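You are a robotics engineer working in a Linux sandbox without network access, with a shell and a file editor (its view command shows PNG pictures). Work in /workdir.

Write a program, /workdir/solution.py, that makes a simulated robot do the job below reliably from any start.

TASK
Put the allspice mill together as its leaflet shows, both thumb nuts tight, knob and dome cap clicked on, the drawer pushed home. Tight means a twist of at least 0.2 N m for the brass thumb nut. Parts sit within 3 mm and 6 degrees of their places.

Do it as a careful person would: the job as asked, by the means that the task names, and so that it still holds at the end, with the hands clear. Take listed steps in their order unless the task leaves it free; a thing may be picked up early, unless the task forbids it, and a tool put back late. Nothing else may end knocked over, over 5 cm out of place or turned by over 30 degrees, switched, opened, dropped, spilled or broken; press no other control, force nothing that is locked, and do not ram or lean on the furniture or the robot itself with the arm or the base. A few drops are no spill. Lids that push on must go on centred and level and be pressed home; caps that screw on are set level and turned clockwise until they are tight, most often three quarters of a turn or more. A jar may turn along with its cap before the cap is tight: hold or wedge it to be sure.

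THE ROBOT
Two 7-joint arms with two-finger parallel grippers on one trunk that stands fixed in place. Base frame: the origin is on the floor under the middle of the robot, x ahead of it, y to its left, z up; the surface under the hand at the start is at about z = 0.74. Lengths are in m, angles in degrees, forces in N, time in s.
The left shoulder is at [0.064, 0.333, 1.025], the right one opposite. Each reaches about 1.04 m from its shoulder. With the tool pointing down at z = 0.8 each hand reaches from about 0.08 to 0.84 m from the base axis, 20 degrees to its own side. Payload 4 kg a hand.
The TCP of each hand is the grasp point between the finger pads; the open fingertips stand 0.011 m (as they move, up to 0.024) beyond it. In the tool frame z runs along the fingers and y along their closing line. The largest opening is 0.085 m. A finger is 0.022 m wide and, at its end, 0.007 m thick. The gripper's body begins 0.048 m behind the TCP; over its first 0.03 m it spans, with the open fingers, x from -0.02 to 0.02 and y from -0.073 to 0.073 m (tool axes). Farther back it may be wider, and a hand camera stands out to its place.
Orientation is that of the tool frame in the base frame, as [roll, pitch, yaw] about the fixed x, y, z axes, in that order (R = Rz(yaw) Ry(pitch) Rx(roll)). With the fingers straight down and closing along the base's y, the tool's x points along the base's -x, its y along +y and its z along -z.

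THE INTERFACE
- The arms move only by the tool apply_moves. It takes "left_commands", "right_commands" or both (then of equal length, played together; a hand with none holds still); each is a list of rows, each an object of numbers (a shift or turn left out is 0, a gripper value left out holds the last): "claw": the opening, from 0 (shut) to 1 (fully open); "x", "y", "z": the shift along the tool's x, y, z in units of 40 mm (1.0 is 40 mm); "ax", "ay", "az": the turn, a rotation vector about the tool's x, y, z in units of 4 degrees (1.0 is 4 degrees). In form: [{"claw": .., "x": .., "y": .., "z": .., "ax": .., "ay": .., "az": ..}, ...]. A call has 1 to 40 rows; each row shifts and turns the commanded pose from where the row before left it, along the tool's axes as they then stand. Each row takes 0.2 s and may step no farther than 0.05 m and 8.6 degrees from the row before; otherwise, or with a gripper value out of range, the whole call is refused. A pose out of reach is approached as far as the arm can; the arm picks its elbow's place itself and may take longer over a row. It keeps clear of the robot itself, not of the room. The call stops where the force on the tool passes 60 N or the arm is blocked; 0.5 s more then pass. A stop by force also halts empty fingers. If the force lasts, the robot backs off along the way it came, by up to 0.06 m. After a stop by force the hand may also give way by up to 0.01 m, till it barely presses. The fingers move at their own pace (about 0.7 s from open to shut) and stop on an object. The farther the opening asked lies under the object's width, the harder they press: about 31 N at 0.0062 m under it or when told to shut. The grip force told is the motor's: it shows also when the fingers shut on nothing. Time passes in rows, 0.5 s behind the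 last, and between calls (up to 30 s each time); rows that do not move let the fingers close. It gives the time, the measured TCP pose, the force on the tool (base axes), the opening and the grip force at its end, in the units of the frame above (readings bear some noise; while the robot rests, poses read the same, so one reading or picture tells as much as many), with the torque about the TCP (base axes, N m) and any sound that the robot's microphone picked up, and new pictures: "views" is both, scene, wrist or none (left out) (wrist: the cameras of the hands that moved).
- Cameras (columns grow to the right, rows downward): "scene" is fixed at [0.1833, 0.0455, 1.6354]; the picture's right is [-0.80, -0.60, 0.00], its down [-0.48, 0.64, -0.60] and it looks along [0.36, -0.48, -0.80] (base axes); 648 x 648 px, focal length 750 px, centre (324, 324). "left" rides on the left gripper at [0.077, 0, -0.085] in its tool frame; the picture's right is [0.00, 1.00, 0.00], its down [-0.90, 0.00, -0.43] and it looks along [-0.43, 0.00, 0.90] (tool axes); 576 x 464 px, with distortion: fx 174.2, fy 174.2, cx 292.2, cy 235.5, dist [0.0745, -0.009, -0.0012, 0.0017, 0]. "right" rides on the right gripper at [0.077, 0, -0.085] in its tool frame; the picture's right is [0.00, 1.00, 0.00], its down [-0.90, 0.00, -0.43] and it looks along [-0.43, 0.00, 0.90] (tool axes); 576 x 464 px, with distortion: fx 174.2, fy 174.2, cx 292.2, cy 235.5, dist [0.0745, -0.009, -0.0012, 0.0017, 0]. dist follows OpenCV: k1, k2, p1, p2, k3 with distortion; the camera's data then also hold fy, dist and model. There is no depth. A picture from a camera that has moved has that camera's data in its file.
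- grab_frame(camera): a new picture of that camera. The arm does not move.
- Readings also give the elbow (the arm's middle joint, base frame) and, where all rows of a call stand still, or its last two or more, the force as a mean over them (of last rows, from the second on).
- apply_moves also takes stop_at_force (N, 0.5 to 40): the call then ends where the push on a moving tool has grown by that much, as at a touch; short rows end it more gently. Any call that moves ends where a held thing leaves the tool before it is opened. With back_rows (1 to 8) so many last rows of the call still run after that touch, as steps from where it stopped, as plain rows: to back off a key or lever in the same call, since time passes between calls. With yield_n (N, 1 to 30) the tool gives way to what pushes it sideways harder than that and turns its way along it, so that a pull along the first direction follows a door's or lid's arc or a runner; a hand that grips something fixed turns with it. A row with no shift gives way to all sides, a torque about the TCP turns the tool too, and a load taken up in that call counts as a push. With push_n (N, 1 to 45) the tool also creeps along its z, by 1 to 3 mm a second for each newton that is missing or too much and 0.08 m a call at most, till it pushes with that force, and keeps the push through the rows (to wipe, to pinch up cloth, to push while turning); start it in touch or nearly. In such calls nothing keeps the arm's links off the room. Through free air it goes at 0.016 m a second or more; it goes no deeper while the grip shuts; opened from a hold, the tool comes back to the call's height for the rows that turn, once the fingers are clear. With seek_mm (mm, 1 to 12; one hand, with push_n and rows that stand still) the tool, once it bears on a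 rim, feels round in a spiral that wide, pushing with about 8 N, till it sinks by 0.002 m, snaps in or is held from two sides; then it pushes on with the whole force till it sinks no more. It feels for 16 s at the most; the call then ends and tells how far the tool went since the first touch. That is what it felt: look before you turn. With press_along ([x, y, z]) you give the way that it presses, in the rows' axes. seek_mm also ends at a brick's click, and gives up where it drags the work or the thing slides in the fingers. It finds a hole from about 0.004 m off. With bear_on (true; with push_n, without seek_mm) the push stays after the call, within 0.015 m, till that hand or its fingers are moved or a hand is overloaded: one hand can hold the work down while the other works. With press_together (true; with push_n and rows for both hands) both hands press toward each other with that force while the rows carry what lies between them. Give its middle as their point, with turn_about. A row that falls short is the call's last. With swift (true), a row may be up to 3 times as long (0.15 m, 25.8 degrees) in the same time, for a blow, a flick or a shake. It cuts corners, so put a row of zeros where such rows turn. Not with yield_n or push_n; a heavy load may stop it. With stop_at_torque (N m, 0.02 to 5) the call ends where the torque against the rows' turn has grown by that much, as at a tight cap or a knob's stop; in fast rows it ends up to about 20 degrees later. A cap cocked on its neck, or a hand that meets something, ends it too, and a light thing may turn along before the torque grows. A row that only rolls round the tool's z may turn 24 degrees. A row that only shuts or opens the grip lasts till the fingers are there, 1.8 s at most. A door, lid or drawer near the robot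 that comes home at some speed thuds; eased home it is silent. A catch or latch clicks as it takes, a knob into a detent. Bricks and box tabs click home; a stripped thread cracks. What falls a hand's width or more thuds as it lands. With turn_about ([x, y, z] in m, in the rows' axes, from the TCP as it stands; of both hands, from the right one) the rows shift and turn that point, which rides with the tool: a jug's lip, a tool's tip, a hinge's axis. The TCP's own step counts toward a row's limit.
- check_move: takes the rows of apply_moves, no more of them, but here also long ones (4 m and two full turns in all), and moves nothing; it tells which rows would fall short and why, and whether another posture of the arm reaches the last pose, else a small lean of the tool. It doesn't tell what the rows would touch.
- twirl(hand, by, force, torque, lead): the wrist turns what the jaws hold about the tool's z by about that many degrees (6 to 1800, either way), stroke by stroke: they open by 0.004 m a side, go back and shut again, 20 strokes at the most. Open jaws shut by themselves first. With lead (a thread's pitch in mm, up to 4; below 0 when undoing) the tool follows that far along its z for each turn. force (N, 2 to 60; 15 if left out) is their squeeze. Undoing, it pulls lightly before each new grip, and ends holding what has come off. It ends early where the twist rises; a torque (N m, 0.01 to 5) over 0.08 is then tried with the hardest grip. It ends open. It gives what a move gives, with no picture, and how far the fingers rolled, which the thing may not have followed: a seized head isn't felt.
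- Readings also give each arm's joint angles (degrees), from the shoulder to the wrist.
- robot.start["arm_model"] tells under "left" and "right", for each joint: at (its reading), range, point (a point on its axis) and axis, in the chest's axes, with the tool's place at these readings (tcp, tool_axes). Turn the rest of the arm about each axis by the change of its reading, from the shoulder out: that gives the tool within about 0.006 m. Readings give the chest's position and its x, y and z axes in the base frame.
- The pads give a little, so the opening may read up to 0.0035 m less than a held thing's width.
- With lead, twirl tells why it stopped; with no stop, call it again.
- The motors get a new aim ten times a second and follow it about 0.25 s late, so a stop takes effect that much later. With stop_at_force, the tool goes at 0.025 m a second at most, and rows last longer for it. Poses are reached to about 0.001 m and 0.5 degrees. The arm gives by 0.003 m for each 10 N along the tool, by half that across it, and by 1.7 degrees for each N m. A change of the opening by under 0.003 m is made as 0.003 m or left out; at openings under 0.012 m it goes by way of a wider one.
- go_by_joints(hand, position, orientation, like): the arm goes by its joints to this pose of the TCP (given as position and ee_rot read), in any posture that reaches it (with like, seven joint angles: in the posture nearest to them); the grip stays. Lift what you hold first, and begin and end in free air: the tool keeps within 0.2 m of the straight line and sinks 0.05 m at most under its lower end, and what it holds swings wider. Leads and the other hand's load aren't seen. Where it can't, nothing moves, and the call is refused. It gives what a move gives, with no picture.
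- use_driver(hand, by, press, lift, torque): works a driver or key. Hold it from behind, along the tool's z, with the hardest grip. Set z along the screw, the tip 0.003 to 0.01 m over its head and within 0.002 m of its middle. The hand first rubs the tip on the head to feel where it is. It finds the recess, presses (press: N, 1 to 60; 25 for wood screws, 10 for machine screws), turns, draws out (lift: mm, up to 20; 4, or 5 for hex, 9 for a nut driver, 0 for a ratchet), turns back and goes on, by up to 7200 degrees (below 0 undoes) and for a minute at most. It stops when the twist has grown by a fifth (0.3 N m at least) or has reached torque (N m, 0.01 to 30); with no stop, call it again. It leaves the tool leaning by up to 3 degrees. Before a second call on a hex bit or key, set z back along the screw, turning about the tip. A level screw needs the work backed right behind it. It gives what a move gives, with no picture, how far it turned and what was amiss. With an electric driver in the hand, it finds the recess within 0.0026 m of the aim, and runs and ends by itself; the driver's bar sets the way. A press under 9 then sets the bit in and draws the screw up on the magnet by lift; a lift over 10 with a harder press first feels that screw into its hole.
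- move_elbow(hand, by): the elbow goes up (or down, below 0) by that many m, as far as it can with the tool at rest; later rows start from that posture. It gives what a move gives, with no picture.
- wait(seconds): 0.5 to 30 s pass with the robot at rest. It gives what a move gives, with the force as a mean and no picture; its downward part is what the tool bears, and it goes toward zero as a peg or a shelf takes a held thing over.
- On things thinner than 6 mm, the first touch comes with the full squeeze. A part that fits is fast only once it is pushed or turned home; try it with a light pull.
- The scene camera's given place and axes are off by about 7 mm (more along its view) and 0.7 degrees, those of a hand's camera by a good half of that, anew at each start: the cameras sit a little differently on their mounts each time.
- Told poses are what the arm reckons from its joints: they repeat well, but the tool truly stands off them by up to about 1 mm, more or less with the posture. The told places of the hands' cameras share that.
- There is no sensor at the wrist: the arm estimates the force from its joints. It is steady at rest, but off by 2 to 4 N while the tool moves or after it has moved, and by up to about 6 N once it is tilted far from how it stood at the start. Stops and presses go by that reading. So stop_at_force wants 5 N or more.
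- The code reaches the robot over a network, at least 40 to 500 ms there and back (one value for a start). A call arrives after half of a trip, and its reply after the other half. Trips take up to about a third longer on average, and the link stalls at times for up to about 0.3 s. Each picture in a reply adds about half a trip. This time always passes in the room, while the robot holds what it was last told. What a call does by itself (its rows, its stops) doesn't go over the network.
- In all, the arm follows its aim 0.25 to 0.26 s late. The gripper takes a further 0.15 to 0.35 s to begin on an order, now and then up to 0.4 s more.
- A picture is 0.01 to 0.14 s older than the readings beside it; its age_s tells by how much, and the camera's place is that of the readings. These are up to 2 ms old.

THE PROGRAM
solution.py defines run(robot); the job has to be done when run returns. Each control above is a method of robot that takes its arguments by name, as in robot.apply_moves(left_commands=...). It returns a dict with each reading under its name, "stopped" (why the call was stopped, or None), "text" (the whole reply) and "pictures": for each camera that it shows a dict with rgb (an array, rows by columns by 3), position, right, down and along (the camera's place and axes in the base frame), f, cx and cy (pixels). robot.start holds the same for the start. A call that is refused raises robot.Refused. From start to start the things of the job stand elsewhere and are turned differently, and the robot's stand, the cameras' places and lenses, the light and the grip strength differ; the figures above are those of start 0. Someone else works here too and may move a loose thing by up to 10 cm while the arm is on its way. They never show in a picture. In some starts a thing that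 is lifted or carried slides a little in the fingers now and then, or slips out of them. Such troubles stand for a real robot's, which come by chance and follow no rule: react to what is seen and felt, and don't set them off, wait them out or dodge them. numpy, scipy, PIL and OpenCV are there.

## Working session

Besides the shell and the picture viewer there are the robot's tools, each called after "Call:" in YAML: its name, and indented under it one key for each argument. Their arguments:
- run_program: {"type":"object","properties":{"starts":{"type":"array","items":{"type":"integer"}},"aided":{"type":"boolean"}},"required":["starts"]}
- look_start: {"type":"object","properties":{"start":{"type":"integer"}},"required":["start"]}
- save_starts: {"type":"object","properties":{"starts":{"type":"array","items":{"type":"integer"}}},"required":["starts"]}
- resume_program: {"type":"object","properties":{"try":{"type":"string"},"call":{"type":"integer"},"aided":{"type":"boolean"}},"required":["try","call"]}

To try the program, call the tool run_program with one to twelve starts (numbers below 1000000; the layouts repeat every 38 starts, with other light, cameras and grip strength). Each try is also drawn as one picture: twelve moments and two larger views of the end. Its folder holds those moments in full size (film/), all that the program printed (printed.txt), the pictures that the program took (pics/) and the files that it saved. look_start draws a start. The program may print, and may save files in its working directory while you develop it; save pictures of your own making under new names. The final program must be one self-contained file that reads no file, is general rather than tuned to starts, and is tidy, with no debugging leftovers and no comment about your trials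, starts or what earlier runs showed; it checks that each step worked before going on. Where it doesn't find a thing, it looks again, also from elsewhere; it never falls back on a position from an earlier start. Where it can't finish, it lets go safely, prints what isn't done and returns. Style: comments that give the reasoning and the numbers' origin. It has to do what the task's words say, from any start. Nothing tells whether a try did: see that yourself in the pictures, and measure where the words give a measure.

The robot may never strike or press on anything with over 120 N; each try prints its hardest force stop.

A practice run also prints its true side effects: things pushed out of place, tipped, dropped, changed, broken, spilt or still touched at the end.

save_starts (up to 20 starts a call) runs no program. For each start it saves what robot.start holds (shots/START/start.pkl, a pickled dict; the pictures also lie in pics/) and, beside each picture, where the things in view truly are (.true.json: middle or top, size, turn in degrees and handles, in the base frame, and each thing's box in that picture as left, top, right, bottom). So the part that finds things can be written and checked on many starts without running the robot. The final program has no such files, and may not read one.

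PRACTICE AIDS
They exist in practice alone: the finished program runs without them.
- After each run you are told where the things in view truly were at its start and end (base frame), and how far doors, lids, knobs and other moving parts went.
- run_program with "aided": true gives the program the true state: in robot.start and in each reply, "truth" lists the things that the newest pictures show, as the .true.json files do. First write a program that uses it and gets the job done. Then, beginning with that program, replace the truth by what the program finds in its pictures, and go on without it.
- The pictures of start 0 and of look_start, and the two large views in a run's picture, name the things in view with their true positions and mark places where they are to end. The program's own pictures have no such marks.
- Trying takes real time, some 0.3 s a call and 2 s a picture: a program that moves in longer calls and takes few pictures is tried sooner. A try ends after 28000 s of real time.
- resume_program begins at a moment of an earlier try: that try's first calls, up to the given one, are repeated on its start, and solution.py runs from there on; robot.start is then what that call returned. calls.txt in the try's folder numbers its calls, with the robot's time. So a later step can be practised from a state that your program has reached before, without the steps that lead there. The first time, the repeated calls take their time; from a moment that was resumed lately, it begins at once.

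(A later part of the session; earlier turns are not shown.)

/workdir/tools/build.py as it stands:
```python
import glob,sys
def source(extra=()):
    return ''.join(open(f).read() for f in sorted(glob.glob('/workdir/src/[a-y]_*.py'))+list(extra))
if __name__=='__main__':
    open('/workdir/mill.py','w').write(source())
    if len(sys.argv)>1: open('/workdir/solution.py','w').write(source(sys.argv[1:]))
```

```bash
cd /workdir; ls; wc -l src/*.py solution.py tmp/dbg.py
```

```text
log.txt
mill.py
pics
runs
shots
solution.py
src
start0
tmp
tools
   181 src/a_geometry.py
    44 src/b_parts.py
   159 src/c_camera.py
   137 src/d_fit.py
   107 src/e_search.py
   192 src/f_hand.py
   223 src/g_recognise.py
   117 src/h_grips.py
   257 src/i_bench.py
   228 src/j_handling.py
   472 src/k_job.py
    15 src/z_run.py
  2357 solution.py
   240 tmp/dbg.py
  4729 total
```

```bash
cd /workdir; cat tmp/dbg.py; cat tools/rp.py
```

```text
# ---- debugging aids, not part of the final program
import pickle, traceback, time as _time
np.set_printoptions(precision=2, suppress=True, linewidth=200)
_N={'walnut mill box':'box','ring burr':'burr','burr spindle':'spindle','copper hopper':'hopper','iron bridge':'bridge','brass bush':'bush','red grind ring':'ring','steel crank':'crank','catch drawer':'drawer','brass thumb nut':'nut','black dome cap':'cap','walnut crank knob':'knob'}
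_LOG=open('log.txt','w'); _SHOTS=[]; _J=[None]; _TRUTH={}; _LIMIT=[1300]
class TimeUp(Exception): pass
def P(*a):
    h=_J[0].hand
    print(f"{h.reply['clock']:.0f}", *a, file=_LOG, flush=True)
def V6(T): return np.r_[T[:3,3],turn_of(T)]
class Spy:
    def __init__(s,r): s.r=r; s.start=r.start; s.Refused=r.Refused; s.n=0
    def __getattr__(s,k):
        f=getattr(s.r,k)
        def g(**kw):
            rep=f(**kw); s.n+=1
            nuts=[t for t in rep.get('truth') or [] if t['name']=='brass thumb nut']
            _TRUTH.update({t['name']:t for t in rep.get('truth') or [] if t['name']!='brass thumb nut'})
            if len(nuts)==2: _TRUTH['nut0'],_TRUTH['nut1']=nuts
            if len(nuts)==1: _TRUTH[min(('nut0','nut1'),key=lambda q:norm(np.subtract(_TRUTH[q]['centre'],nuts[0]['centre'])) if q in _TRUTH else 0.02)]=nuts[0]
            if (rep.get('clock') or 0)>_LIMIT[0]: raise TimeUp()
            o={a:b for a,b in kw.items() if 'commands' not in a and a!='press_along'}
            rows=kw.get('right_commands') or []
            t=rep.get('text','')
            extra=' | '.join(l for l in t.split('\n') if not l.startswith(('left_','right_','clock','chest','truth')) and l.strip() and 'pics/' not in l and 'joints allow' not in l)[:400].replace('the force on the tool changed by as much as was asked; the commanded pose now lies on the rows\' line, as far along as the tool got','FORCE').replace(' (right hand)','')
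            print(f"    #{s.n} {rep.get('clock')} {k} n={len(rows)} {'claw=%.0f'%(rows[0]['claw']*85) if rows and 'claw' in rows[0] else ''} {o} ->", np.array(rep.get('right_position',[0]))*1000, rep.get('right_ee_rot'), 'F',rep.get('right_mean force',rep.get('right_ft_force')),'T',rep.get('right_wrist_torque'),'w',rep.get('right_width'),rep.get('right_grasp_force'),'J',np.round(rep.get('right_joint angles',[0])).astype(int),extra, file=_LOG, flush=True)
            if k=='twirl': print(rep['clock'],'twirl',rep.get('fingers rolled'),rep.get('strokes'),rep.get('stopped'),rep['right_position'][2],file=_LOG)
            if 'heard' in t: print(rep['clock'],[l for l in t.split('\n') if 'heard' in l],file=_LOG)
            return rep
        return g
def shot(tag,view,items):
    uvs=[]
    for shape,T,hid,held in items:
        o=Outline(view,shape,T,hid,held)
        if len(o.points): uvs.append(o.draw(T)[0])
    if not uvs: return
    size=300; a=uvs[0]; lo=a.min(0)-14; hi=a.max(0)+14; c=(lo+hi)/2; S=size/(hi-lo).max()
    M=np.array([[S,0,size/2-c[0]*S],[0,S,size/2-c[1]*S]])
    im=cv2.warpAffine(view.rgb[...,::-1].copy(),M,(size,size),flags=cv2.INTER_CUBIC); im=(255*(im/255.)**0.7).astype(np.uint8)
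    for uv,col in zip(uvs,((0,255,0),(255,0,255),(255,255,0))):
        for p in uv@M[:,:2].T+M[:,2]:
            if abs(p).max()<5000: cv2.circle(im,(int(round(p[0]*4)),int(round(p[1]*4))),3,col,-1,cv2.LINE_AA,2)
    cv2.putText(im,tag,(3,14),0,0.45,(255,255,255),1,cv2.LINE_AA)
    cv2.imwrite(f'z{len(_SHOTS):03d}_{tag.split()[0]}_{tag.split()[1]}.jpg',im,[1,92]); _SHOTS.append(tag)
def pack(view): return {k:(cv2.imencode('.png',v)[1] if k=='rgb' else v) for k,v in view.__dict__.items() if k not in('field','free')}
def unpack(d):
    v=View.__new__(View); v.__dict__.update(d); v.rgb=cv2.imdecode(v.rgb,1); return v
def keep(tag,j,view,**more):
    d=dict(tag=tag,clock=j.hand.reply['clock'],view=[pack(v) for v in view] if isinstance(view,list) else pack(view),parts=[(p.name,p.T,p in j.placed,p is j.held) for p in j.parts],hold=j.hold,truth=list(_TRUTH.values()),table=j.table,stand=j.stand,**more)
    pickle.dump(d,open('views.pkl','ab'))
def wrapm(cls,name):
    def deco(f):
        orig=getattr(cls,name); setattr(cls,name,lambda s,*a,**k:f(orig,s,*a,**k))
    return deco
def true_of(j,part):
    c=[t for t in _TRUTH.values() if _N.get(t['name'])==part.name]
    if not c: return ''
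    t=min(c,key=lambda t:norm(np.array(t['centre'][:2])*1000-part.T[:2,3]))
    return f"truth {np.array(t['centre'])*1000} foot {t['foot_top_z'][0]*1000:.0f} yaw {t['yaw']} tilt {t['tilt']}"
def true_hold(j):
    part=j.held; c=[t for t in j.hand.reply.get('truth') or [] if _N.get(t['name'])==part.name]
    if not c: return ''
    T=j.hand.T@j.first_hold; mid=apply(T,(35.5*(part.name=='crank'),0,dict(spindle=58.8,crank=9.4,drawer=20).get(part.name,part.shape.height/2)))
    t=min(c,key=lambda t:norm(np.array(t['centre'])*1000-mid)); d=(np.array(t['centre'])*1000-mid)@j.hand.T[:3,:3]
    return f"TRUE {d.round(1)} tilt {t['tilt']} (thought {lean_of(T):.0f})"+(' SLID' if norm(d)>2.2 or abs(t['tilt']-lean_of(T))>2 else '')
@wrapm(Bench,'survey')
def _(o,j):
    o(j); P('mount',V6(inv(TOLD_MOUNT)@j.hand.mount),'table %.1f'%j.table,'bias',np.median(j.hand.biases,axis=0),'cpu %.0f'%_time.process_time())
    P(len(j.parts),' '.join(f'{p.name} {p.T[0,3]:.0f},{p.T[1,3]:.0f},{yaw_of(p.T):.0f};' for p in j.parts))
    if j.surveys==1: dump(j,'bench.pkl'); pickle.dump([pack(v) for v in j.first_views],open('first.pkl','wb'))
def dump(j,fn): pickle.dump(dict(parts=[(p.name,p.T) for p in j.parts],clutter=j.clutter,table=j.table,mount=j.hand.mount,start={k:v for k,v in j.hand.robot.start.items() if k!='pictures'}),open(fn,'wb'))
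def state(j):
    d={k:v for k,v in j.__dict__.items() if k not in('hand','first_views')}; ps=lambda p:p and {k:v for k,v in vars(p).items() if k not in('shape','grip','rims')}
    d.update(laid_out=[ps(p) for p in j.laid_out],box=ps(j.box),placed=[ps(p) for p in j.placed],loose=[ps(p) for p in j.loose],held=None,n=j.hand.robot.n,mount=j.hand.mount,biases=j.hand.biases[-9:])
    pickle.dump(d,open(f'state{j.hand.robot.n}.pkl','wb')); P('STATE at call',j.hand.robot.n,'placed',len(j.placed))
@wrapm(Job,'do_step')
def _(o,j,*a):
    state(j); return o(j,*a)
@wrapm(Bench,'spot')
def _(o,j,part,view):
    keep('spot',j,view,name=part.name); T=part.T; r=o(j,part,view)
    m=recognise([view],part.name,part.T,1)[0]
    P('spot',part.name,r,'merit %.2f'%m,'moved',(part.T-T)[:2,3],'%.1f'%yaw_of(inv(T)@part.T),'tool yaw %.0f tilt %.0f'%(j.hand.yaw,j.hand.tilt),'' if r else true_of(j,part))
    shot(f'spot {part.name} {m:.2f}',view,[(part.shape,part.T,(),False)]); return r
@wrapm(Handling,'fit_hold')
def _(o,j,views):
    view=views[-1]; keep('hold',j,view,name=j.held.name,first=j.first_hold); k,s,g=o(j,views); pads=flat(z=fingertip(j.hand.width)-5)
    f=lambda H:V6(inv(pads)@H@inv(j.first_hold)@pads)[[0,2,4]].round(1)
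    P('hold',j.held.name,len(views),'kept',f(k),'slid',f(s),'gain %.2f'%g,'w %.1f'%j.hand.width,'yaw %.0f tilt %.0f'%(j.hand.yaw,j.hand.tilt),true_hold(j))
    hid=[(Shape(*gripper_blocks(j.held.width)),view.tool)]
    shot(f'hold {j.held.name} {g:.2f}',view,[(j.held.shape,view.tool@H,hid,True) for H in ((k,s) if g>0.03 else (k,))]); return k,s,g
@wrapm(Job,'measure_box')
def _(o,j,view):
    B=j.box.T; m=o(j,view); P('box q %.2f'%m,(j.box.T-B)[:2,3],'%.2f'%yaw_of(inv(B)@j.box.T)); return m
@wrapm(Job,'measure_part')
def _(o,j,part,views):
    keep('check',j,list(views),name=part.name); m=o(j,part,views); P('part',part.name,len(views),'q %.2f'%m,V6(inv(j.box.T)@part.T).round(1),true_of(j,part),'box yaw %.1f'%yaw_of(j.box.T))
    view=views[-1]; hid=[(p.shape,p.T) for p in (j.box,*j.placed) if p is not part]+([(j.held.shape,view.tool@j.hold)] if j.held else [])
    shot(f'part {part.name} {m:.2f}',view,[(part.shape,part.T,hid,False)]); return m
@wrapm(Handling,'sink')
def _(o,j,seat,*a,**k):
    n=j.hand.robot.n; r=o(j,seat,*a,**k); P('sink',j.held.name,r,'calls',j.hand.robot.n-n,'off (box frame)',((j.hand.T@j.hold-seat)[:3,3]@j.box.T[:3,:3]).round(1),'F',j.hand.force); return r
def lie(part,T): return f"mid {apply(T,part.shape.middle).round(1)} lean {lean_of(T):.0f} axis {np.degrees(np.arctan2(T[1,2],T[0,2])):.0f} yaw {yaw_of(T):.0f}"
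_VIEWS=[]
@wrapm(Bench,'look_round')
def _(o,j,*a):
    _VIEWS[:]=o(j,*a); return list(_VIEWS)
@wrapm(Bench,'sweep')
def _(o,j,*a):
    v=o(j,*a)
    if j.surveys: keep('sweep',j,list(v),lost=[p.name for p in j.loose if p.lost])
    return v
_locate=locate
def locate(views,name,place,floors,reach,known=()):
    t=_time.process_time(); m,T=_locate(views,name,place,floors,reach,known); _LAST[:]=m,T
    P('  locate',name,len(views),np.round(place),np.round(floors),'merit %.2f'%m,lie(Part(name,T),T),'cpu %.1f'%(_time.process_time()-t)); return m,T
_LAST=[]
@wrapm(Bench,'examine')
def _(o,j,part,T):
    r=o(j,part,T); keep('examine',j,list(_VIEWS),name=part.name,guess=T,found=list(_LAST),own=[p is part for p in j.parts]); P('examine',part.name,r,'rest',part.rest,true_of(j,Part(part.name,_LAST[1])))
    for v in _VIEWS[::2]: shot(f'exam {part.name} {_LAST[0]:.2f}',v,[(part.shape,_LAST[1],(),False)])
    return r
@wrapm(Bench,'search')
def _(o,j,part,goal):
    try: o(j,part,goal)
    finally: P('searched',part.name,not part.lost,true_of(j,part))
@wrapm(Handling,'plan_turn')
def _(o,j,part,*a,**k):
    t=_time.process_time(); r=o(j,part,*a,**k)
    P('plan',part.name,k,'cost %.1f'%r[0],*([] if r[1] is None else ['pick',r[2][:3,3].round(),np.round(tool_angles(r[2])),'put',r[3][:3,3].round(),np.round(tool_angles(r[3]))]),'cpu %.1f'%(_time.process_time()-t)); return r
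@wrapm(Job,'square_spindle')
def _(o,j,*a):
    P('square before',true_of(j,j.fitted('spindle')),'box yaw %.1f'%yaw_of(j.box.T))
    try: o(j,*a)
    finally: j.hand.robot.grab_frame(camera='right'); P('square after',true_of(j,j.fitted('spindle')))
@wrapm(Job,'screw_down')
def _(o,j,*a):
    j.hand.robot.grab_frame(camera='right'); P('nut before',true_of(j,j.placed[-1]))
    try: o(j,*a)
    finally: P('nut after',true_of(j,j.placed[-1]),'turned %.0f'%j.placed[-1].turned)
@wrapm(Job,'box_way')
def _(o,j,hd):
    t=_time.process_time(); w,c=o(j,hd); P('box way',hd,w and ((w[-1]-j.box.T)[:2,3],yaw_of(inv(j.box.T)@w[-1])),[p.name for p in c],'cpu %.1f'%(_time.process_time()-t)); return w,c
_ti=Trouble.__init__
def _t(s,m): P('TROUBLE',m); _ti(s,m)
Trouble.__init__=_t
def resumed(robot,folder,n):
    """A Job in the state that an earlier try had at call n."""
    b=pickle.load(open(f'/workdir/runs/{folder}/bench.pkl','rb')); spy=Spy(robot); spy.start={**b['start'],**robot.start}; spy.n=n
    j=_J[0]=Job(spy); d=pickle.load(open(f'/workdir/runs/{folder}/state{n}.pkl','rb'))
    def mk(t): p=Part(t['name'],t['T']); vars(p).update(t); return p
    j.hand.mount,j.hand.biases=d.pop('mount'),d.pop('biases'); d.pop('mill_rims'); d.pop('n'); j.__dict__.update(d)
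    j.box=mk(j.box); j.laid_out=[mk(t) for t in j.laid_out]; j.placed=[mk(t) for t in j.placed]; j.loose=[mk(t) for t in j.loose]; pickle.dump(b,open('bench.pkl','wb'))
    first=pickle.load(open(f'/workdir/runs/{folder}/first.pkl','rb')); pickle.dump(first,open('first.pkl','wb')); j.first_views=[unpack(v) for v in first]
    return j
def guarded(f):
    try: f()
    except Exception: traceback.print_exc(file=_LOG); print(traceback.format_exc()[-200:])
def full(j):
    j.prepare(); j.assemble(); P('DONE'); print('DONE',j.hand.reply['clock']); j.withdraw()
def drop(j,part,step,rng):
    """Carry the part toward its seat and open the fingers somewhere on the way."""
    send=Hand.send
    def dropping(h,rows,width=None,**k):
        Hand.send=send; T=h.T; ok=[]
        for i,r in enumerate(rows):
            T=T@pose([r[a]*40 for a in 'xyz'],[r['a'+a]*4 for a in 'xyz'])
            if i and apart(T,j.box.T)>135: ok.append(i)
        i=int(rng.choice(ok)) if ok else 1
        rows=rows[:i+3]; rows[max(i-2,0)]['claw']=min((part.width+14)/85,1); send(h,rows); P('DROP',part.name,'from',(h.T@j.hold)[:3,3]); h.grip(0); return False
    Hand.send=dropping
    try: j.aim(step)
    except Trouble: pass
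def drops(j,names,rng):
    j.prepare()
    for name in names:
        number=[s.name for s in STEPS].index(name); step=STEPS[number]; t0=j.hand.reply['clock']
        try:
            if name=='spindle' and not j.placed: j.attempt(j.do_step,0)
            part=next(p for p in j.loose if p.name==name); points=j.obstacles(part)
            def get(): j.take(part,j.seats(step),lambda tool:j.seat_cost(step,tool,points))
            def tries(f):
                for k in range(4):
                    try:
                        if j.held: j.put_back()
                        return f()
                    except Trouble as e:
                        if k==3 or isinstance(e,Astray): raise
            tries(get); drop(j,part,step,rng)
            if name=='spindle': tries(lambda:j.place(step))
            else: tries(get); j.put_back()
            P('RECOVERED',name,'%.0f s'%(j.hand.reply['clock']-t0)); print('ok',name,end='; ')
        except Trouble as e: P('FAILED',name,e); print('FAILED',name,end='; '); j.held=None; j.hand.grip(OPEN)
        except TimeUp: raise
        except Exception: traceback.print_exc(file=_LOG); print('BUG',name,end='; '); j.held=None; j.hand.grip(OPEN)
def start_of(robot):
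    import os,re,glob
    m=re.search(r'start(\d+)',os.getcwd())
    if m: return int(m[1])
    for f in glob.glob('/workdir/shots/*/key.txt'):
        if open(f).read()==str(robot.start['right_position']): return int(f.split('/')[-2])
DROPS={7:'spindle nut crank cap drawer',2:'spindle nut crank cap drawer',3:'burr bush ring knob nut',4:'spindle hopper bridge knob bush',5:'crank drawer nut burr cap',6:'ring bridge hopper crank spindle'}
def truth_of(j,part):
    c=[t for t in _TRUTH.values() if _N.get(t['name'])==part.name]
    return min(c,key=lambda t:norm(np.array(t['centre'][:2])*1000-apply(part.T,part.shape.middle)[:2]))
def recentre(j,part,T):
    part.T=T; t=truth_of(j,part); part.T=moved(T,np.array(t['centre'])*1000-apply(T,part.shape.middle)); return t
def flips(j,rng):
    """Data: turn upright parts onto their sides and heads."""
    j.prepare(); parts=[p for p in j.loose if p.name!='bridge']; rng.shuffle(parts)
    for part in parts:
        try:
            mid=part.shape.middle; F=pose(mid)@pose(turn=(0,180,0))@pose(-mid)
            if part.name in ('spindle','crank','drawer','hopper','ring'):
                place=j.open_places(part)[0]; j.take(part,[flat(*place,j.table)],j.hand.strain)
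                tool=tool_pose((*place,j.table+rng.uniform(90,150)+40*(part.name=='spindle')),j.hand.middle_yaw(pose((*place,0)))+rng.uniform(-90,90),rng.choice([-55,-45,35]))
                j.travel(tool,look=False); part.T=j.hand.T@j.hold; j.held=None; j.hand.grip(OPEN); j.hand.stay(12)
                part.lost=True; j.look_from(tool_pose((*place,j.table+250),j.hand.yaw)); t=recentre(j,part,flat(*place,j.table))
                part.lost=not j.examine(part,moved(part.T,(*rng.uniform(-8,8,2),0)))
                continue
            recentre(j,part,part.T)
            for stroke in range(2):
                part.T=part.T@F; cost,*plan=j.plan_turn(part,*j.open_floor(part))
                if cost>8: part.T=part.T@F; break
                goal=j.grip_fallen(part,*plan); j.travel(moved(goal,25*UP),look=False); j.lower(moved(goal,-3*UP))
                T=part.T=j.hand.T@j.hold@F; j.let_go(part.width); t=recentre(j,part,T); T=part.T
                j.examine(part,moved(T,(*rng.uniform(-8,8,2),0))); P('EXPECT',part.name,lie(part,T),'GOT',lie(part,part.T),'true tilt',t['tilt'])
                if abs(t['tilt']-lean_of(T))>30: break
                if norm(part.T[:3,2]-T[:3,2])>0.5: recentre(j,part,T)
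                if part.name in ('cap','knob'): break
        except Trouble as e:
            P('FAILED',part.name,e); j.held=None; j.hand.grip(OPEN)
    j.withdraw()
def run(robot):
    j=_J[0]=Job(Spy(robot)); s=globals()['s0']=start_of(robot); P('start',s)
    guarded(lambda:flips(j,np.random.default_rng(int(abs(robot.start['right_position'][0])*1e4))) if MODE=='flips' else drops(j,DROPS[s].split(),np.random.default_rng(s)) if s in DROPS else full(j))
    P('end cpu %.0f'%_time.process_time()); _LOG.close()
MODE='flips'
# replay the pictures of an unaided run
import sys,glob,json,pickle,os; sys.path.insert(0,'/workdir')
from mill import *
import mill
np.set_printoptions(precision=2,suppress=True,linewidth=200)
def numbers(f): return sorted(int(p.split('/')[-1].split('_')[0]) for p in glob.glob(f'/workdir/runs/{f}/pics/*_right.png'))
def load(f,n,width=85,mount=TOLD_MOUNT):
    p=f'/workdir/runs/{f}/pics/{n:03d}_right'; j=json.load(open(p+'.json')); j['rgb']=cv2.imread(p+'.png')[...,::-1].copy(); return View(j,width,mount)
class R:
    class Refused(Exception): pass
    start=pickle.load(open('/workdir/shots/8/start.pkl','rb'))
def job(f):
    j=Job(R()); ns=iter(numbers(f)[1:]); j.look_from=lambda T:load(f,next(ns),85,j.hand.mount); j.survey(); return j
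def put(j,count):
    for step in STEPS[len(j.placed):count]:
        p=next(p for p in j.loose if p.name==step.name); j.loose.remove(p); j.placed.append(p); p.T=j.box.T@flat(*step.place)
def lie(name,T): return f"mid {apply(T,SHAPES[name].middle).round(1)} lean {lean_of(T):.0f}"
NAMES={'walnut mill box':'box','ring burr':'burr','burr spindle':'spindle','copper hopper':'hopper','iron bridge':'bridge','brass bush':'bush','red grind ring':'ring','steel crank':'crank','catch drawer':'drawer','brass thumb nut':'nut','black dome cap':'cap','walnut crank knob':'knob'}
def unpack(d):
    v=View.__new__(View); v.__dict__.update(d); v.rgb=cv2.imdecode(v.rgb,1); return v
def records(pattern,tag):
    for fn in sorted(glob.glob(f'/workdir/runs/{pattern}/views.pkl')):
        with open(fn,'rb') as h:
            while True:
                try: d=pickle.load(h)
                except Exception: break
                if d['tag']==tag: d['run']=fn.split('/')[-2]; yield d
def truth_near(d,name,place):
    c=[t for t in d['truth'] if NAMES.get(t['name'])==name]
    return min(c,key=lambda t:norm(np.array(t['centre'][:2])*1000-place[:2]))
def crop(v,point,shapes=(),mm=60,size=212,tag=''):
    c=v.project(np.array(point,float)); s=size/(mm*v.focal[0]/norm(v.camera[:3,3]-point)); M=np.array([[s,0,size/2-c[0]*s],[0,s,size/2-c[1]*s]])
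    im=cv2.warpAffine(v.rgb[...,::-1].copy(),M,(size,size),flags=cv2.INTER_CUBIC); im=(255*(im/255.)**0.7).astype(np.uint8)
    for (shape,T),col in zip(shapes,((0,255,0),(255,0,255))):
        o=Outline(v,shape,T)
        if len(o.points):
            for p in o.draw(T)[0]@M[:,:2].T+M[:,2]: cv2.circle(im,(int(p[0]*4),int(p[1]*4)),3,col,-1,cv2.LINE_AA,2)
    cv2.putText(im,tag,(3,12),0,0.4,(255,255,255),1,cv2.LINE_AA); return im
def sheet(ims,cols,fn='/workdir/tmp/m.png'):
    ims=list(ims)
    while len(ims)%cols: ims.append(ims[0]*0)
    cv2.imwrite(fn,np.vstack([np.hstack(ims[i:i+cols]) for i in range(0,len(ims),cols)]))
```

```bash
cd /workdir; export OMP_NUM_THREADS=1 OPENBLAS_NUM_THREADS=1; python3 tools/build.py; python3 tools/build.py tmp/dbg.py; tail -3 solution.py; cat src/g_recognise.py
```

```text
    guarded(lambda:flips(j,np.random.default_rng(int(abs(robot.start['right_position'][0])*1e4))) if MODE=='flips' else drops(j,DROPS[s].split(),np.random.default_rng(s)) if s in DROPS else full(j))
    P('end cpu %.0f'%_time.process_time()); _LOG.close()
MODE='flips'


# ---------------------------------------------------------------------------
# Telling the parts apart
# ---------------------------------------------------------------------------

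TABLE = 740.0  # its stated height; the box's pictures give it more closely

# foot: above the table, where the part is laid out; levels: heights of its clearest edges; period: the turn after
# which it looks the same (0 if round); least: the merit under which a match is taken for something else (lower for
# parts with thin or faint edges); tints: as `tint` gives them, for brass also with the light mirrored in it.
Look = collections.namedtuple('Look', 'foot levels period least tints')
LOOKS = dict(
    box=Look(0, (67.5,), 180, 0.42, [(-0.70, 0.14, 0.05)]),
    burr=Look(0, (20,), 0, 0.38, [(-0.57, -0.01, 0.03)]),
    spindle=Look(5, (11,), 0, 0.24, [(-0.31, -0.01, 0.07)]),
    hopper=Look(0, (46,), 0, 0.42, [(-0.96, 0.38, -0.30)]),
    bridge=Look(23, (7.7,), 180, 0.55, [(-0.64, -0.17, 0.28)]),
    nut=Look(0, (13.7,), 0, 0.53, [(-0.17, 0.10, -0.58), (0.1, 0.0, -0.3), (0.3, -0.15, 0.05)]),
    bush=Look(0, (20,), 0, 0.43, [(-0.26, 0.12, -0.53), (0.0, 0.0, -0.3)]),
    ring=Look(0, (13.7,), 0, 0.45, [(-0.81, 0.66, 0.10)]),
    crank=Look(0, (4.5, 13.7), 360, 0.34, [(-0.05, -0.09, 0.18)]),
    cap=Look(0, (13.7,), 0, 0.52, [(-1.07, -0.05, 0.13)]),
    knob=Look(0, (20,), 0, 0.55, [(-0.75, 0.16, 0.01)]),
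    drawer=Look(0, (39,), 180, 0.40, [(-0.75, 0.15, -0.14)]),
)
TINT_SPREAD = np.array([0.2, 0.06, 0.12])
BORED = 'nut', 'bush', 'ring', 'crank'  # they show a dark hole from above


def hole_mark(views, name, T):
    """How much darker the middle of a part's top is than the rest; a hole gives 0.5 or more."""
    shape = SHAPES[name]
    r, z = (7, 13.7) if name == 'crank' else (0.72 * shape.radius, shape.height + 0.1)
    return contrast(views, shape, T, [(r, 0, z), (-r, 0, z), (0, r, z), (0, -r, z)], [(0, 0, z)])


def off_tint(name, outlines, T):
    """A cost, 0.4 at most, for how far a thing's colour lies from the part's."""
    return min(0.03 * np.mean(((tint(outlines, T) - LOOKS[name].tints) / TINT_SPREAD) ** 2, axis=1).min(), 0.4)


def recognise(views, name, T, reach=3.0, hidden_by=()):
    """Fit a part near T. Gives how surely it is that part, from its edges, colour and marks, and its pose."""
    shape, look = SHAPES[name], LOOKS[name]
    outlines = best_outlines(views, shape, T, hidden_by)
    T, merit = fit_upright(outlines, T, reach, 4 if look.period else 0)
    if not merit:
        return 0.0, T
    merit -= off_tint(name, outlines, T)
    seen_in = [o.view for o in outlines]
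    if name in (*BORED, 'cap', 'knob') and (hole := hole_mark(seen_in, name, T)) is not None:
        merit -= np.clip(0.45 - hole if name in BORED else hole - 0.3, 0, 0.3)
    if name == 'drawer':  # its brass knob is yellower than what lies to either side of it
        knob = contrast(seen_in, shape, T, [(x, -45, 31.5) for x in (-3, 0, 3)], [(x, -45, 31) for x in around(20)], 1)
        merit -= np.clip(0.3 - (knob or 0), 0, 0.3)
    return merit, T


def opening_mark(views, T):
    """How much darker the middle of the box's -y wall is than its sides: over 0.1 at the opening, about 0 at the back."""
    walls, middle = ([(x, -57.8, z) for x in xs for z in (18, 26)] for xs in ((-48, -38, 38, 48), (-12, 0, 12)))
    mark = contrast(views, SHAPES['box'], T, walls, middle)
    return 0.08 if mark is None else mark


def lug_turn(views, T):
    """The burr's pose, turned to its two small lugs: they are less yellow than the table on either side of them."""
    a, marks = np.radians(np.arange(360)), np.zeros(360)
    tops = np.array([np.c_[r * np.cos(a), r * np.sin(a), 6.2 + 0 * a] for r in (21.5, 22.8)])
    for outline in best_outlines(views, SHAPES['burr'], T, count=6):
        view = outline.view
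        uv = view.project(apply(T, tops))
        yellow = (np.log(sample(view.rgb.astype(np.float32), uv) + 25) @ CHANNELS[1]).mean(axis=0)
        yellow = ndimage.uniform_filter1d(yellow, 9, mode='wrap')
        unseen = Shape(cylinder(20.7, 0, 20.5)).hides(tops[0], apply(inv(T), view.camera[:3, 3]))
        unseen = ndimage.maximum_filter1d(unseen | (sample(view.free, uv, cv2.INTER_NEAREST)[0] == 0), 29, mode='wrap')
        left, right = (np.roll(yellow, side) - yellow for side in around(14))  # a lug is 16 degrees wide
        marks += (np.minimum(left, right) + np.abs(left - right) / 4) * ~unseen / outline.scale ** 2
    return T @ flat(yaw=wrap(np.argmax(ndimage.gaussian_filter1d(marks[:180] + marks[180:], 2, mode='wrap')), 180))


def sightings(plan, name, table):
    """Places in the plan where the part may be, with their merits, the likeliest first."""
    look, found = LOOKS[name], []
    count = 3 if name in ('box', 'hopper', 'bridge', 'drawer') else 10  # little else looks like the large parts
    for _, T in plan.candidates(SHAPES[name], table + look.foot, look.levels, look.period, count):
        found.append(recognise(plan.views, name, T))
        if name == 'drawer':  # its rim looks the same from either end
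            found.append(recognise(plan.views, name, T @ flat(0, 20.5, 0, 180), 6))
    return sorted((f for f in found if f[0] >= look.least), key=lambda f: -f[0])


# Turns from upright into the poses in which a part can come to rest. The second is a quarter turn from upright.
RESTS = {name: [(0, 0, 0), (0, -90, 0), (0, 180, 0)] for name in ROUND} | dict(
    spindle=[(0, 0, 0), (0, -95, 0)],  # on its cone's rim and its tip
    hopper=[(0, 0, 0), (0, -90, 0)],  # these three are alike from above and below
    ring=[(0, 0, 0), (0, -90, 0)],
    bridge=[(0, 0, 0)],
    box=[(0, 0, 0)],
    crank=[(0, 0, 0), (0, -90, 0), (0, 184, 0), (90, 0, 0), (-90, 0, 0)],
    drawer=[(0, 0, 0), (-90, 0, 0), (0, 180, 0), (0, 90, 0), (0, -90, 0)])
LONG = dict(spindle=60, bridge=30, crank=30)  # they may lie with one end on something, as steeply as this


def locate(views, name, place, floors, reach, known=()):
    """Fit a part near a place, in any pose in which it can rest on one of the floors. Gives its merit and pose.

    All poses are tried roughly first, a long part's in pictures of half the size; the best are then fitted closely."""
    shape, found, leans = SHAPES[name], [], name in LONG
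    step, shrunk = 2 + 2 * leans, [view.shrunk(1 + leans) for view in views]
    shifts = np.insert(grid((reach, step), (reach, step)), 2, 0, axis=1)

    def laid(floor, rest, lean, yaw):
        T = flat(*place, 0, yaw) @ pose(turn=(0, lean, 0)) @ pose(turn=rest) @ pose(-shape.middle)
        return moved(T, (floor - apply(T, shape.points)[:, 2].min()) * UP)

    for floor in floors:
        around_it = Block(*[around(10)] * 3).corners() + (*place, floor + 14)
        rough = [view for view in shrunk if hidden(around_it, view.camera[:3, 3], known).mean() < 0.6]
        for rest in RESTS[name]:
            turns = name not in ROUND or abs(pose(turn=rest)[2, 2]) < 0.5
            steepest = LONG.get(name, 0) * turns
            for lean, yaw in itertools.product(range(-steepest, steepest + 1, 10), range(0, 360 if turns else 1, 30)):
                outlines = [o for o in best_outlines(rough, shape, laid(floor, rest, lean, yaw), count=3) if len(o.points) >= 8]
                if outlines:
                    poses = [laid(floor, rest, lean, yaw + finer) for finer, in grid((12 * turns, 6 if leans else 10))]
                    scores = np.array([match(outlines, T, shifts) for T in poses])
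                    i, j = np.unravel_index(scores.argmax(), scores.shape)
                    found.append((scores[i, j], moved(poses[i], shifts[j]), turns, floor))
    best = 0.0, flat(*place, floors[0])
    for _, T, turns, floor in sorted(found, key=lambda f: -f[0])[:10]:
        frame = flat(*apply(T, shape.middle), np.degrees(np.arctan2(-T[0, 1], T[1, 1])))
        outlines = best_outlines(views, shape, T, known, 3)
        spread = (3, 3, 0.5 + 3 * leans, 0, (2 + 4 * leans) * turns, 10 * turns)
        T, merit = fit(outlines, T, spread, (2, 2, 2 * leans, 0, 4 * leans * turns, 4 * turns), frame)
        sunk = max(floors[0] - 1.5 - apply(T, shape.points)[:, 2].min(), 0)  # into the table, which cannot be
        if merit:
            off = off_tint(name, outlines, T) if floor < floors[0] + 30 else 0.1  # tints hold against the pale wood only
            best = max(best, (merit * (1 - off) - sunk / 20, T), key=lambda b: b[0])
    return best


def without_known(view, known):
    """The view without the edges of the known parts."""
    keep = view.free.copy()
    for shape, T in known:
        for u, v in Outline(view, shape, T, [k for k in known if k[1] is not T]).draw(T)[0]:
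            cv2.circle(keep, (round(u), round(v)), 2, 0, -1)
    return view.but(field=view.field * keep[..., None])


def without_old(view, earlier, table, taken):
    """The view without the edges that an earlier picture from its place shows.

    `taken` are the points of things that stood in the earlier picture, and have been moved since."""
    old = earlier.field.copy()
    for points in taken:
        hull = cv2.convexHull(earlier.project(points).astype(np.int32))
        cv2.polylines(cv2.fillConvexPoly(old, hull, 0), [hull], True, 0, 4)
    ground = np.insert(grid((200, 50), (200, 50)) + view.camera[:2, 3], 2, table, axis=1)
    warp = cv2.findHomography(earlier.project(ground), view.project(ground))[0]
    old = cv2.warpPerspective(old, warp, view.free.shape[::-1])
    # An old edge explains one that lies within a pixel of it and runs the same way.
    way = view.field / (norm(view.field) + 1e-3)[..., None]
    explained = np.max([np.sum(way * np.roll(old, shift, (0, 1)), axis=2) for shift in grid((1, 1), (1, 1))], axis=0)
    return view.but(field=view.field * np.clip(1 - 1.5 * explained, 0, 1)[..., None])


def new_things(views, region, z, radius, count):
    """The places in a region at which most of the views' edges fall together on the plane z, within this radius."""
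    plan = Plan([view.but(rgb=norm(view.field) ** 2) for view in views], region)
    edges, total = 0, 0.01
    for strength, weight in plan.layers(z):
        edges, total = edges + strength * weight, total + weight
    edges = cv2.GaussianBlur(edges / total, None, 0.7 * radius / CELL)
    j, i = np.nonzero((edges == ndimage.maximum_filter(edges, int(radius) + 1)) & (edges > 0.1 * edges.max()))
    return [plan.origin + CELL * np.array([i[k], j[k]]) for k in np.argsort(-edges[j, i])[:count]]


def stereo_points(a, b, table, known):
    """Points above the table, from two views that were taken side by side at the same height.

    Laid on the table's plane, the two pictures differ only by a shift along the line between the cameras,
    and the shift grows with a point's height."""
    eye, other = a.camera[:3, 3], b.camera[:3, 3]
    frame = flat(eye[0], eye[1], table, np.degrees(np.arctan2(*(other - eye)[1::-1])))
    xs, ys = np.meshgrid(np.arange(-560, 480, CELL), np.arange(-480, 480, CELL))
    ground = apply(frame, np.dstack([xs, ys, 0 * xs]))
    pictures, free = [], []
    for view in (a, b):
        uv = view.project(ground)
        pictures.append(np.uint8(np.log(sample(view.rgb, uv) + 25.0) * 100 - 320))
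        mask = view.free.copy()
        for points in known:  # with 4 pixels around them
            hull = cv2.convexHull(view.project(points).astype(np.int32))
            cv2.polylines(cv2.fillConvexPoly(mask, hull, 0), [hull], True, 0, 9)
        free.append(sample(mask, uv, cv2.INTER_NEAREST) * (apply(inv(view.camera), ground)[..., 2] > 100))
    # 92 cells of shift are a height of about 220 mm.
    matcher = cv2.StereoSGBM_create(-4, 96, 5, P1=300, P2=2400, disp12MaxDiff=1, preFilterCap=31,
                                    uniquenessRatio=15, speckleWindowSize=60, speckleRange=2)
    shift = matcher.compute(*pictures) / 16
    sharp = np.abs(cv2.Scharr(pictures[0], cv2.CV_32F, 1, 0, scale=1 / 32)).max(axis=2) > 4  # more than wood grain
    j, i = np.nonzero((shift > 1) & sharp & (free[0] > 0))
    both = free[1][j, (i - shift[j, i]).astype(int)] > 0
    ground, shift = ground[j[both], i[both]], shift[j[both], i[both]] * CELL
    return ground + (shift / (shift + norm(other - eye)))[:, None] * (eye - ground)


def relief(views, table, known=()):
    """The tops of all that stands on the table, one point for each 5 mm square; `known` are things to leave out."""
    clouds = [stereo_points(a, b, table, known) for a, b in zip(views, views[1:]) if 60 < apart(a.camera, b.camera) < 130]
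    low, high = np.array([*BENCH, (table + 8, table + 240)]).T + [(50, -50, 0), (50, 150, 0)]
    votes = np.zeros(np.int32((high - low) / 5) + 1, np.uint8)
    for points in clouds:
        votes[tuple(np.int32((points[((points > low) & (points < high)).all(axis=1)] - low) / 5).T)] += 1
    # A mismatch is a small patch, or is seen in one pair only: keep the larger ones in which several pairs agree.
    patches, count = ndimage.label(votes, np.ones((3, 3, 3)))
    size, agreed = (np.bincount(patches[votes > n], minlength=count + 1) for n in (0, 1))
    real = (size >= 40) & (agreed >= 3)
    tops = (real[patches] * (np.arange(votes.shape[2]) + 1)).max(axis=2)
    i, j = np.nonzero(tops)
    return low + 5 * np.c_[i + 0.5, j + 0.5, tops[i, j] - 0.5]
```

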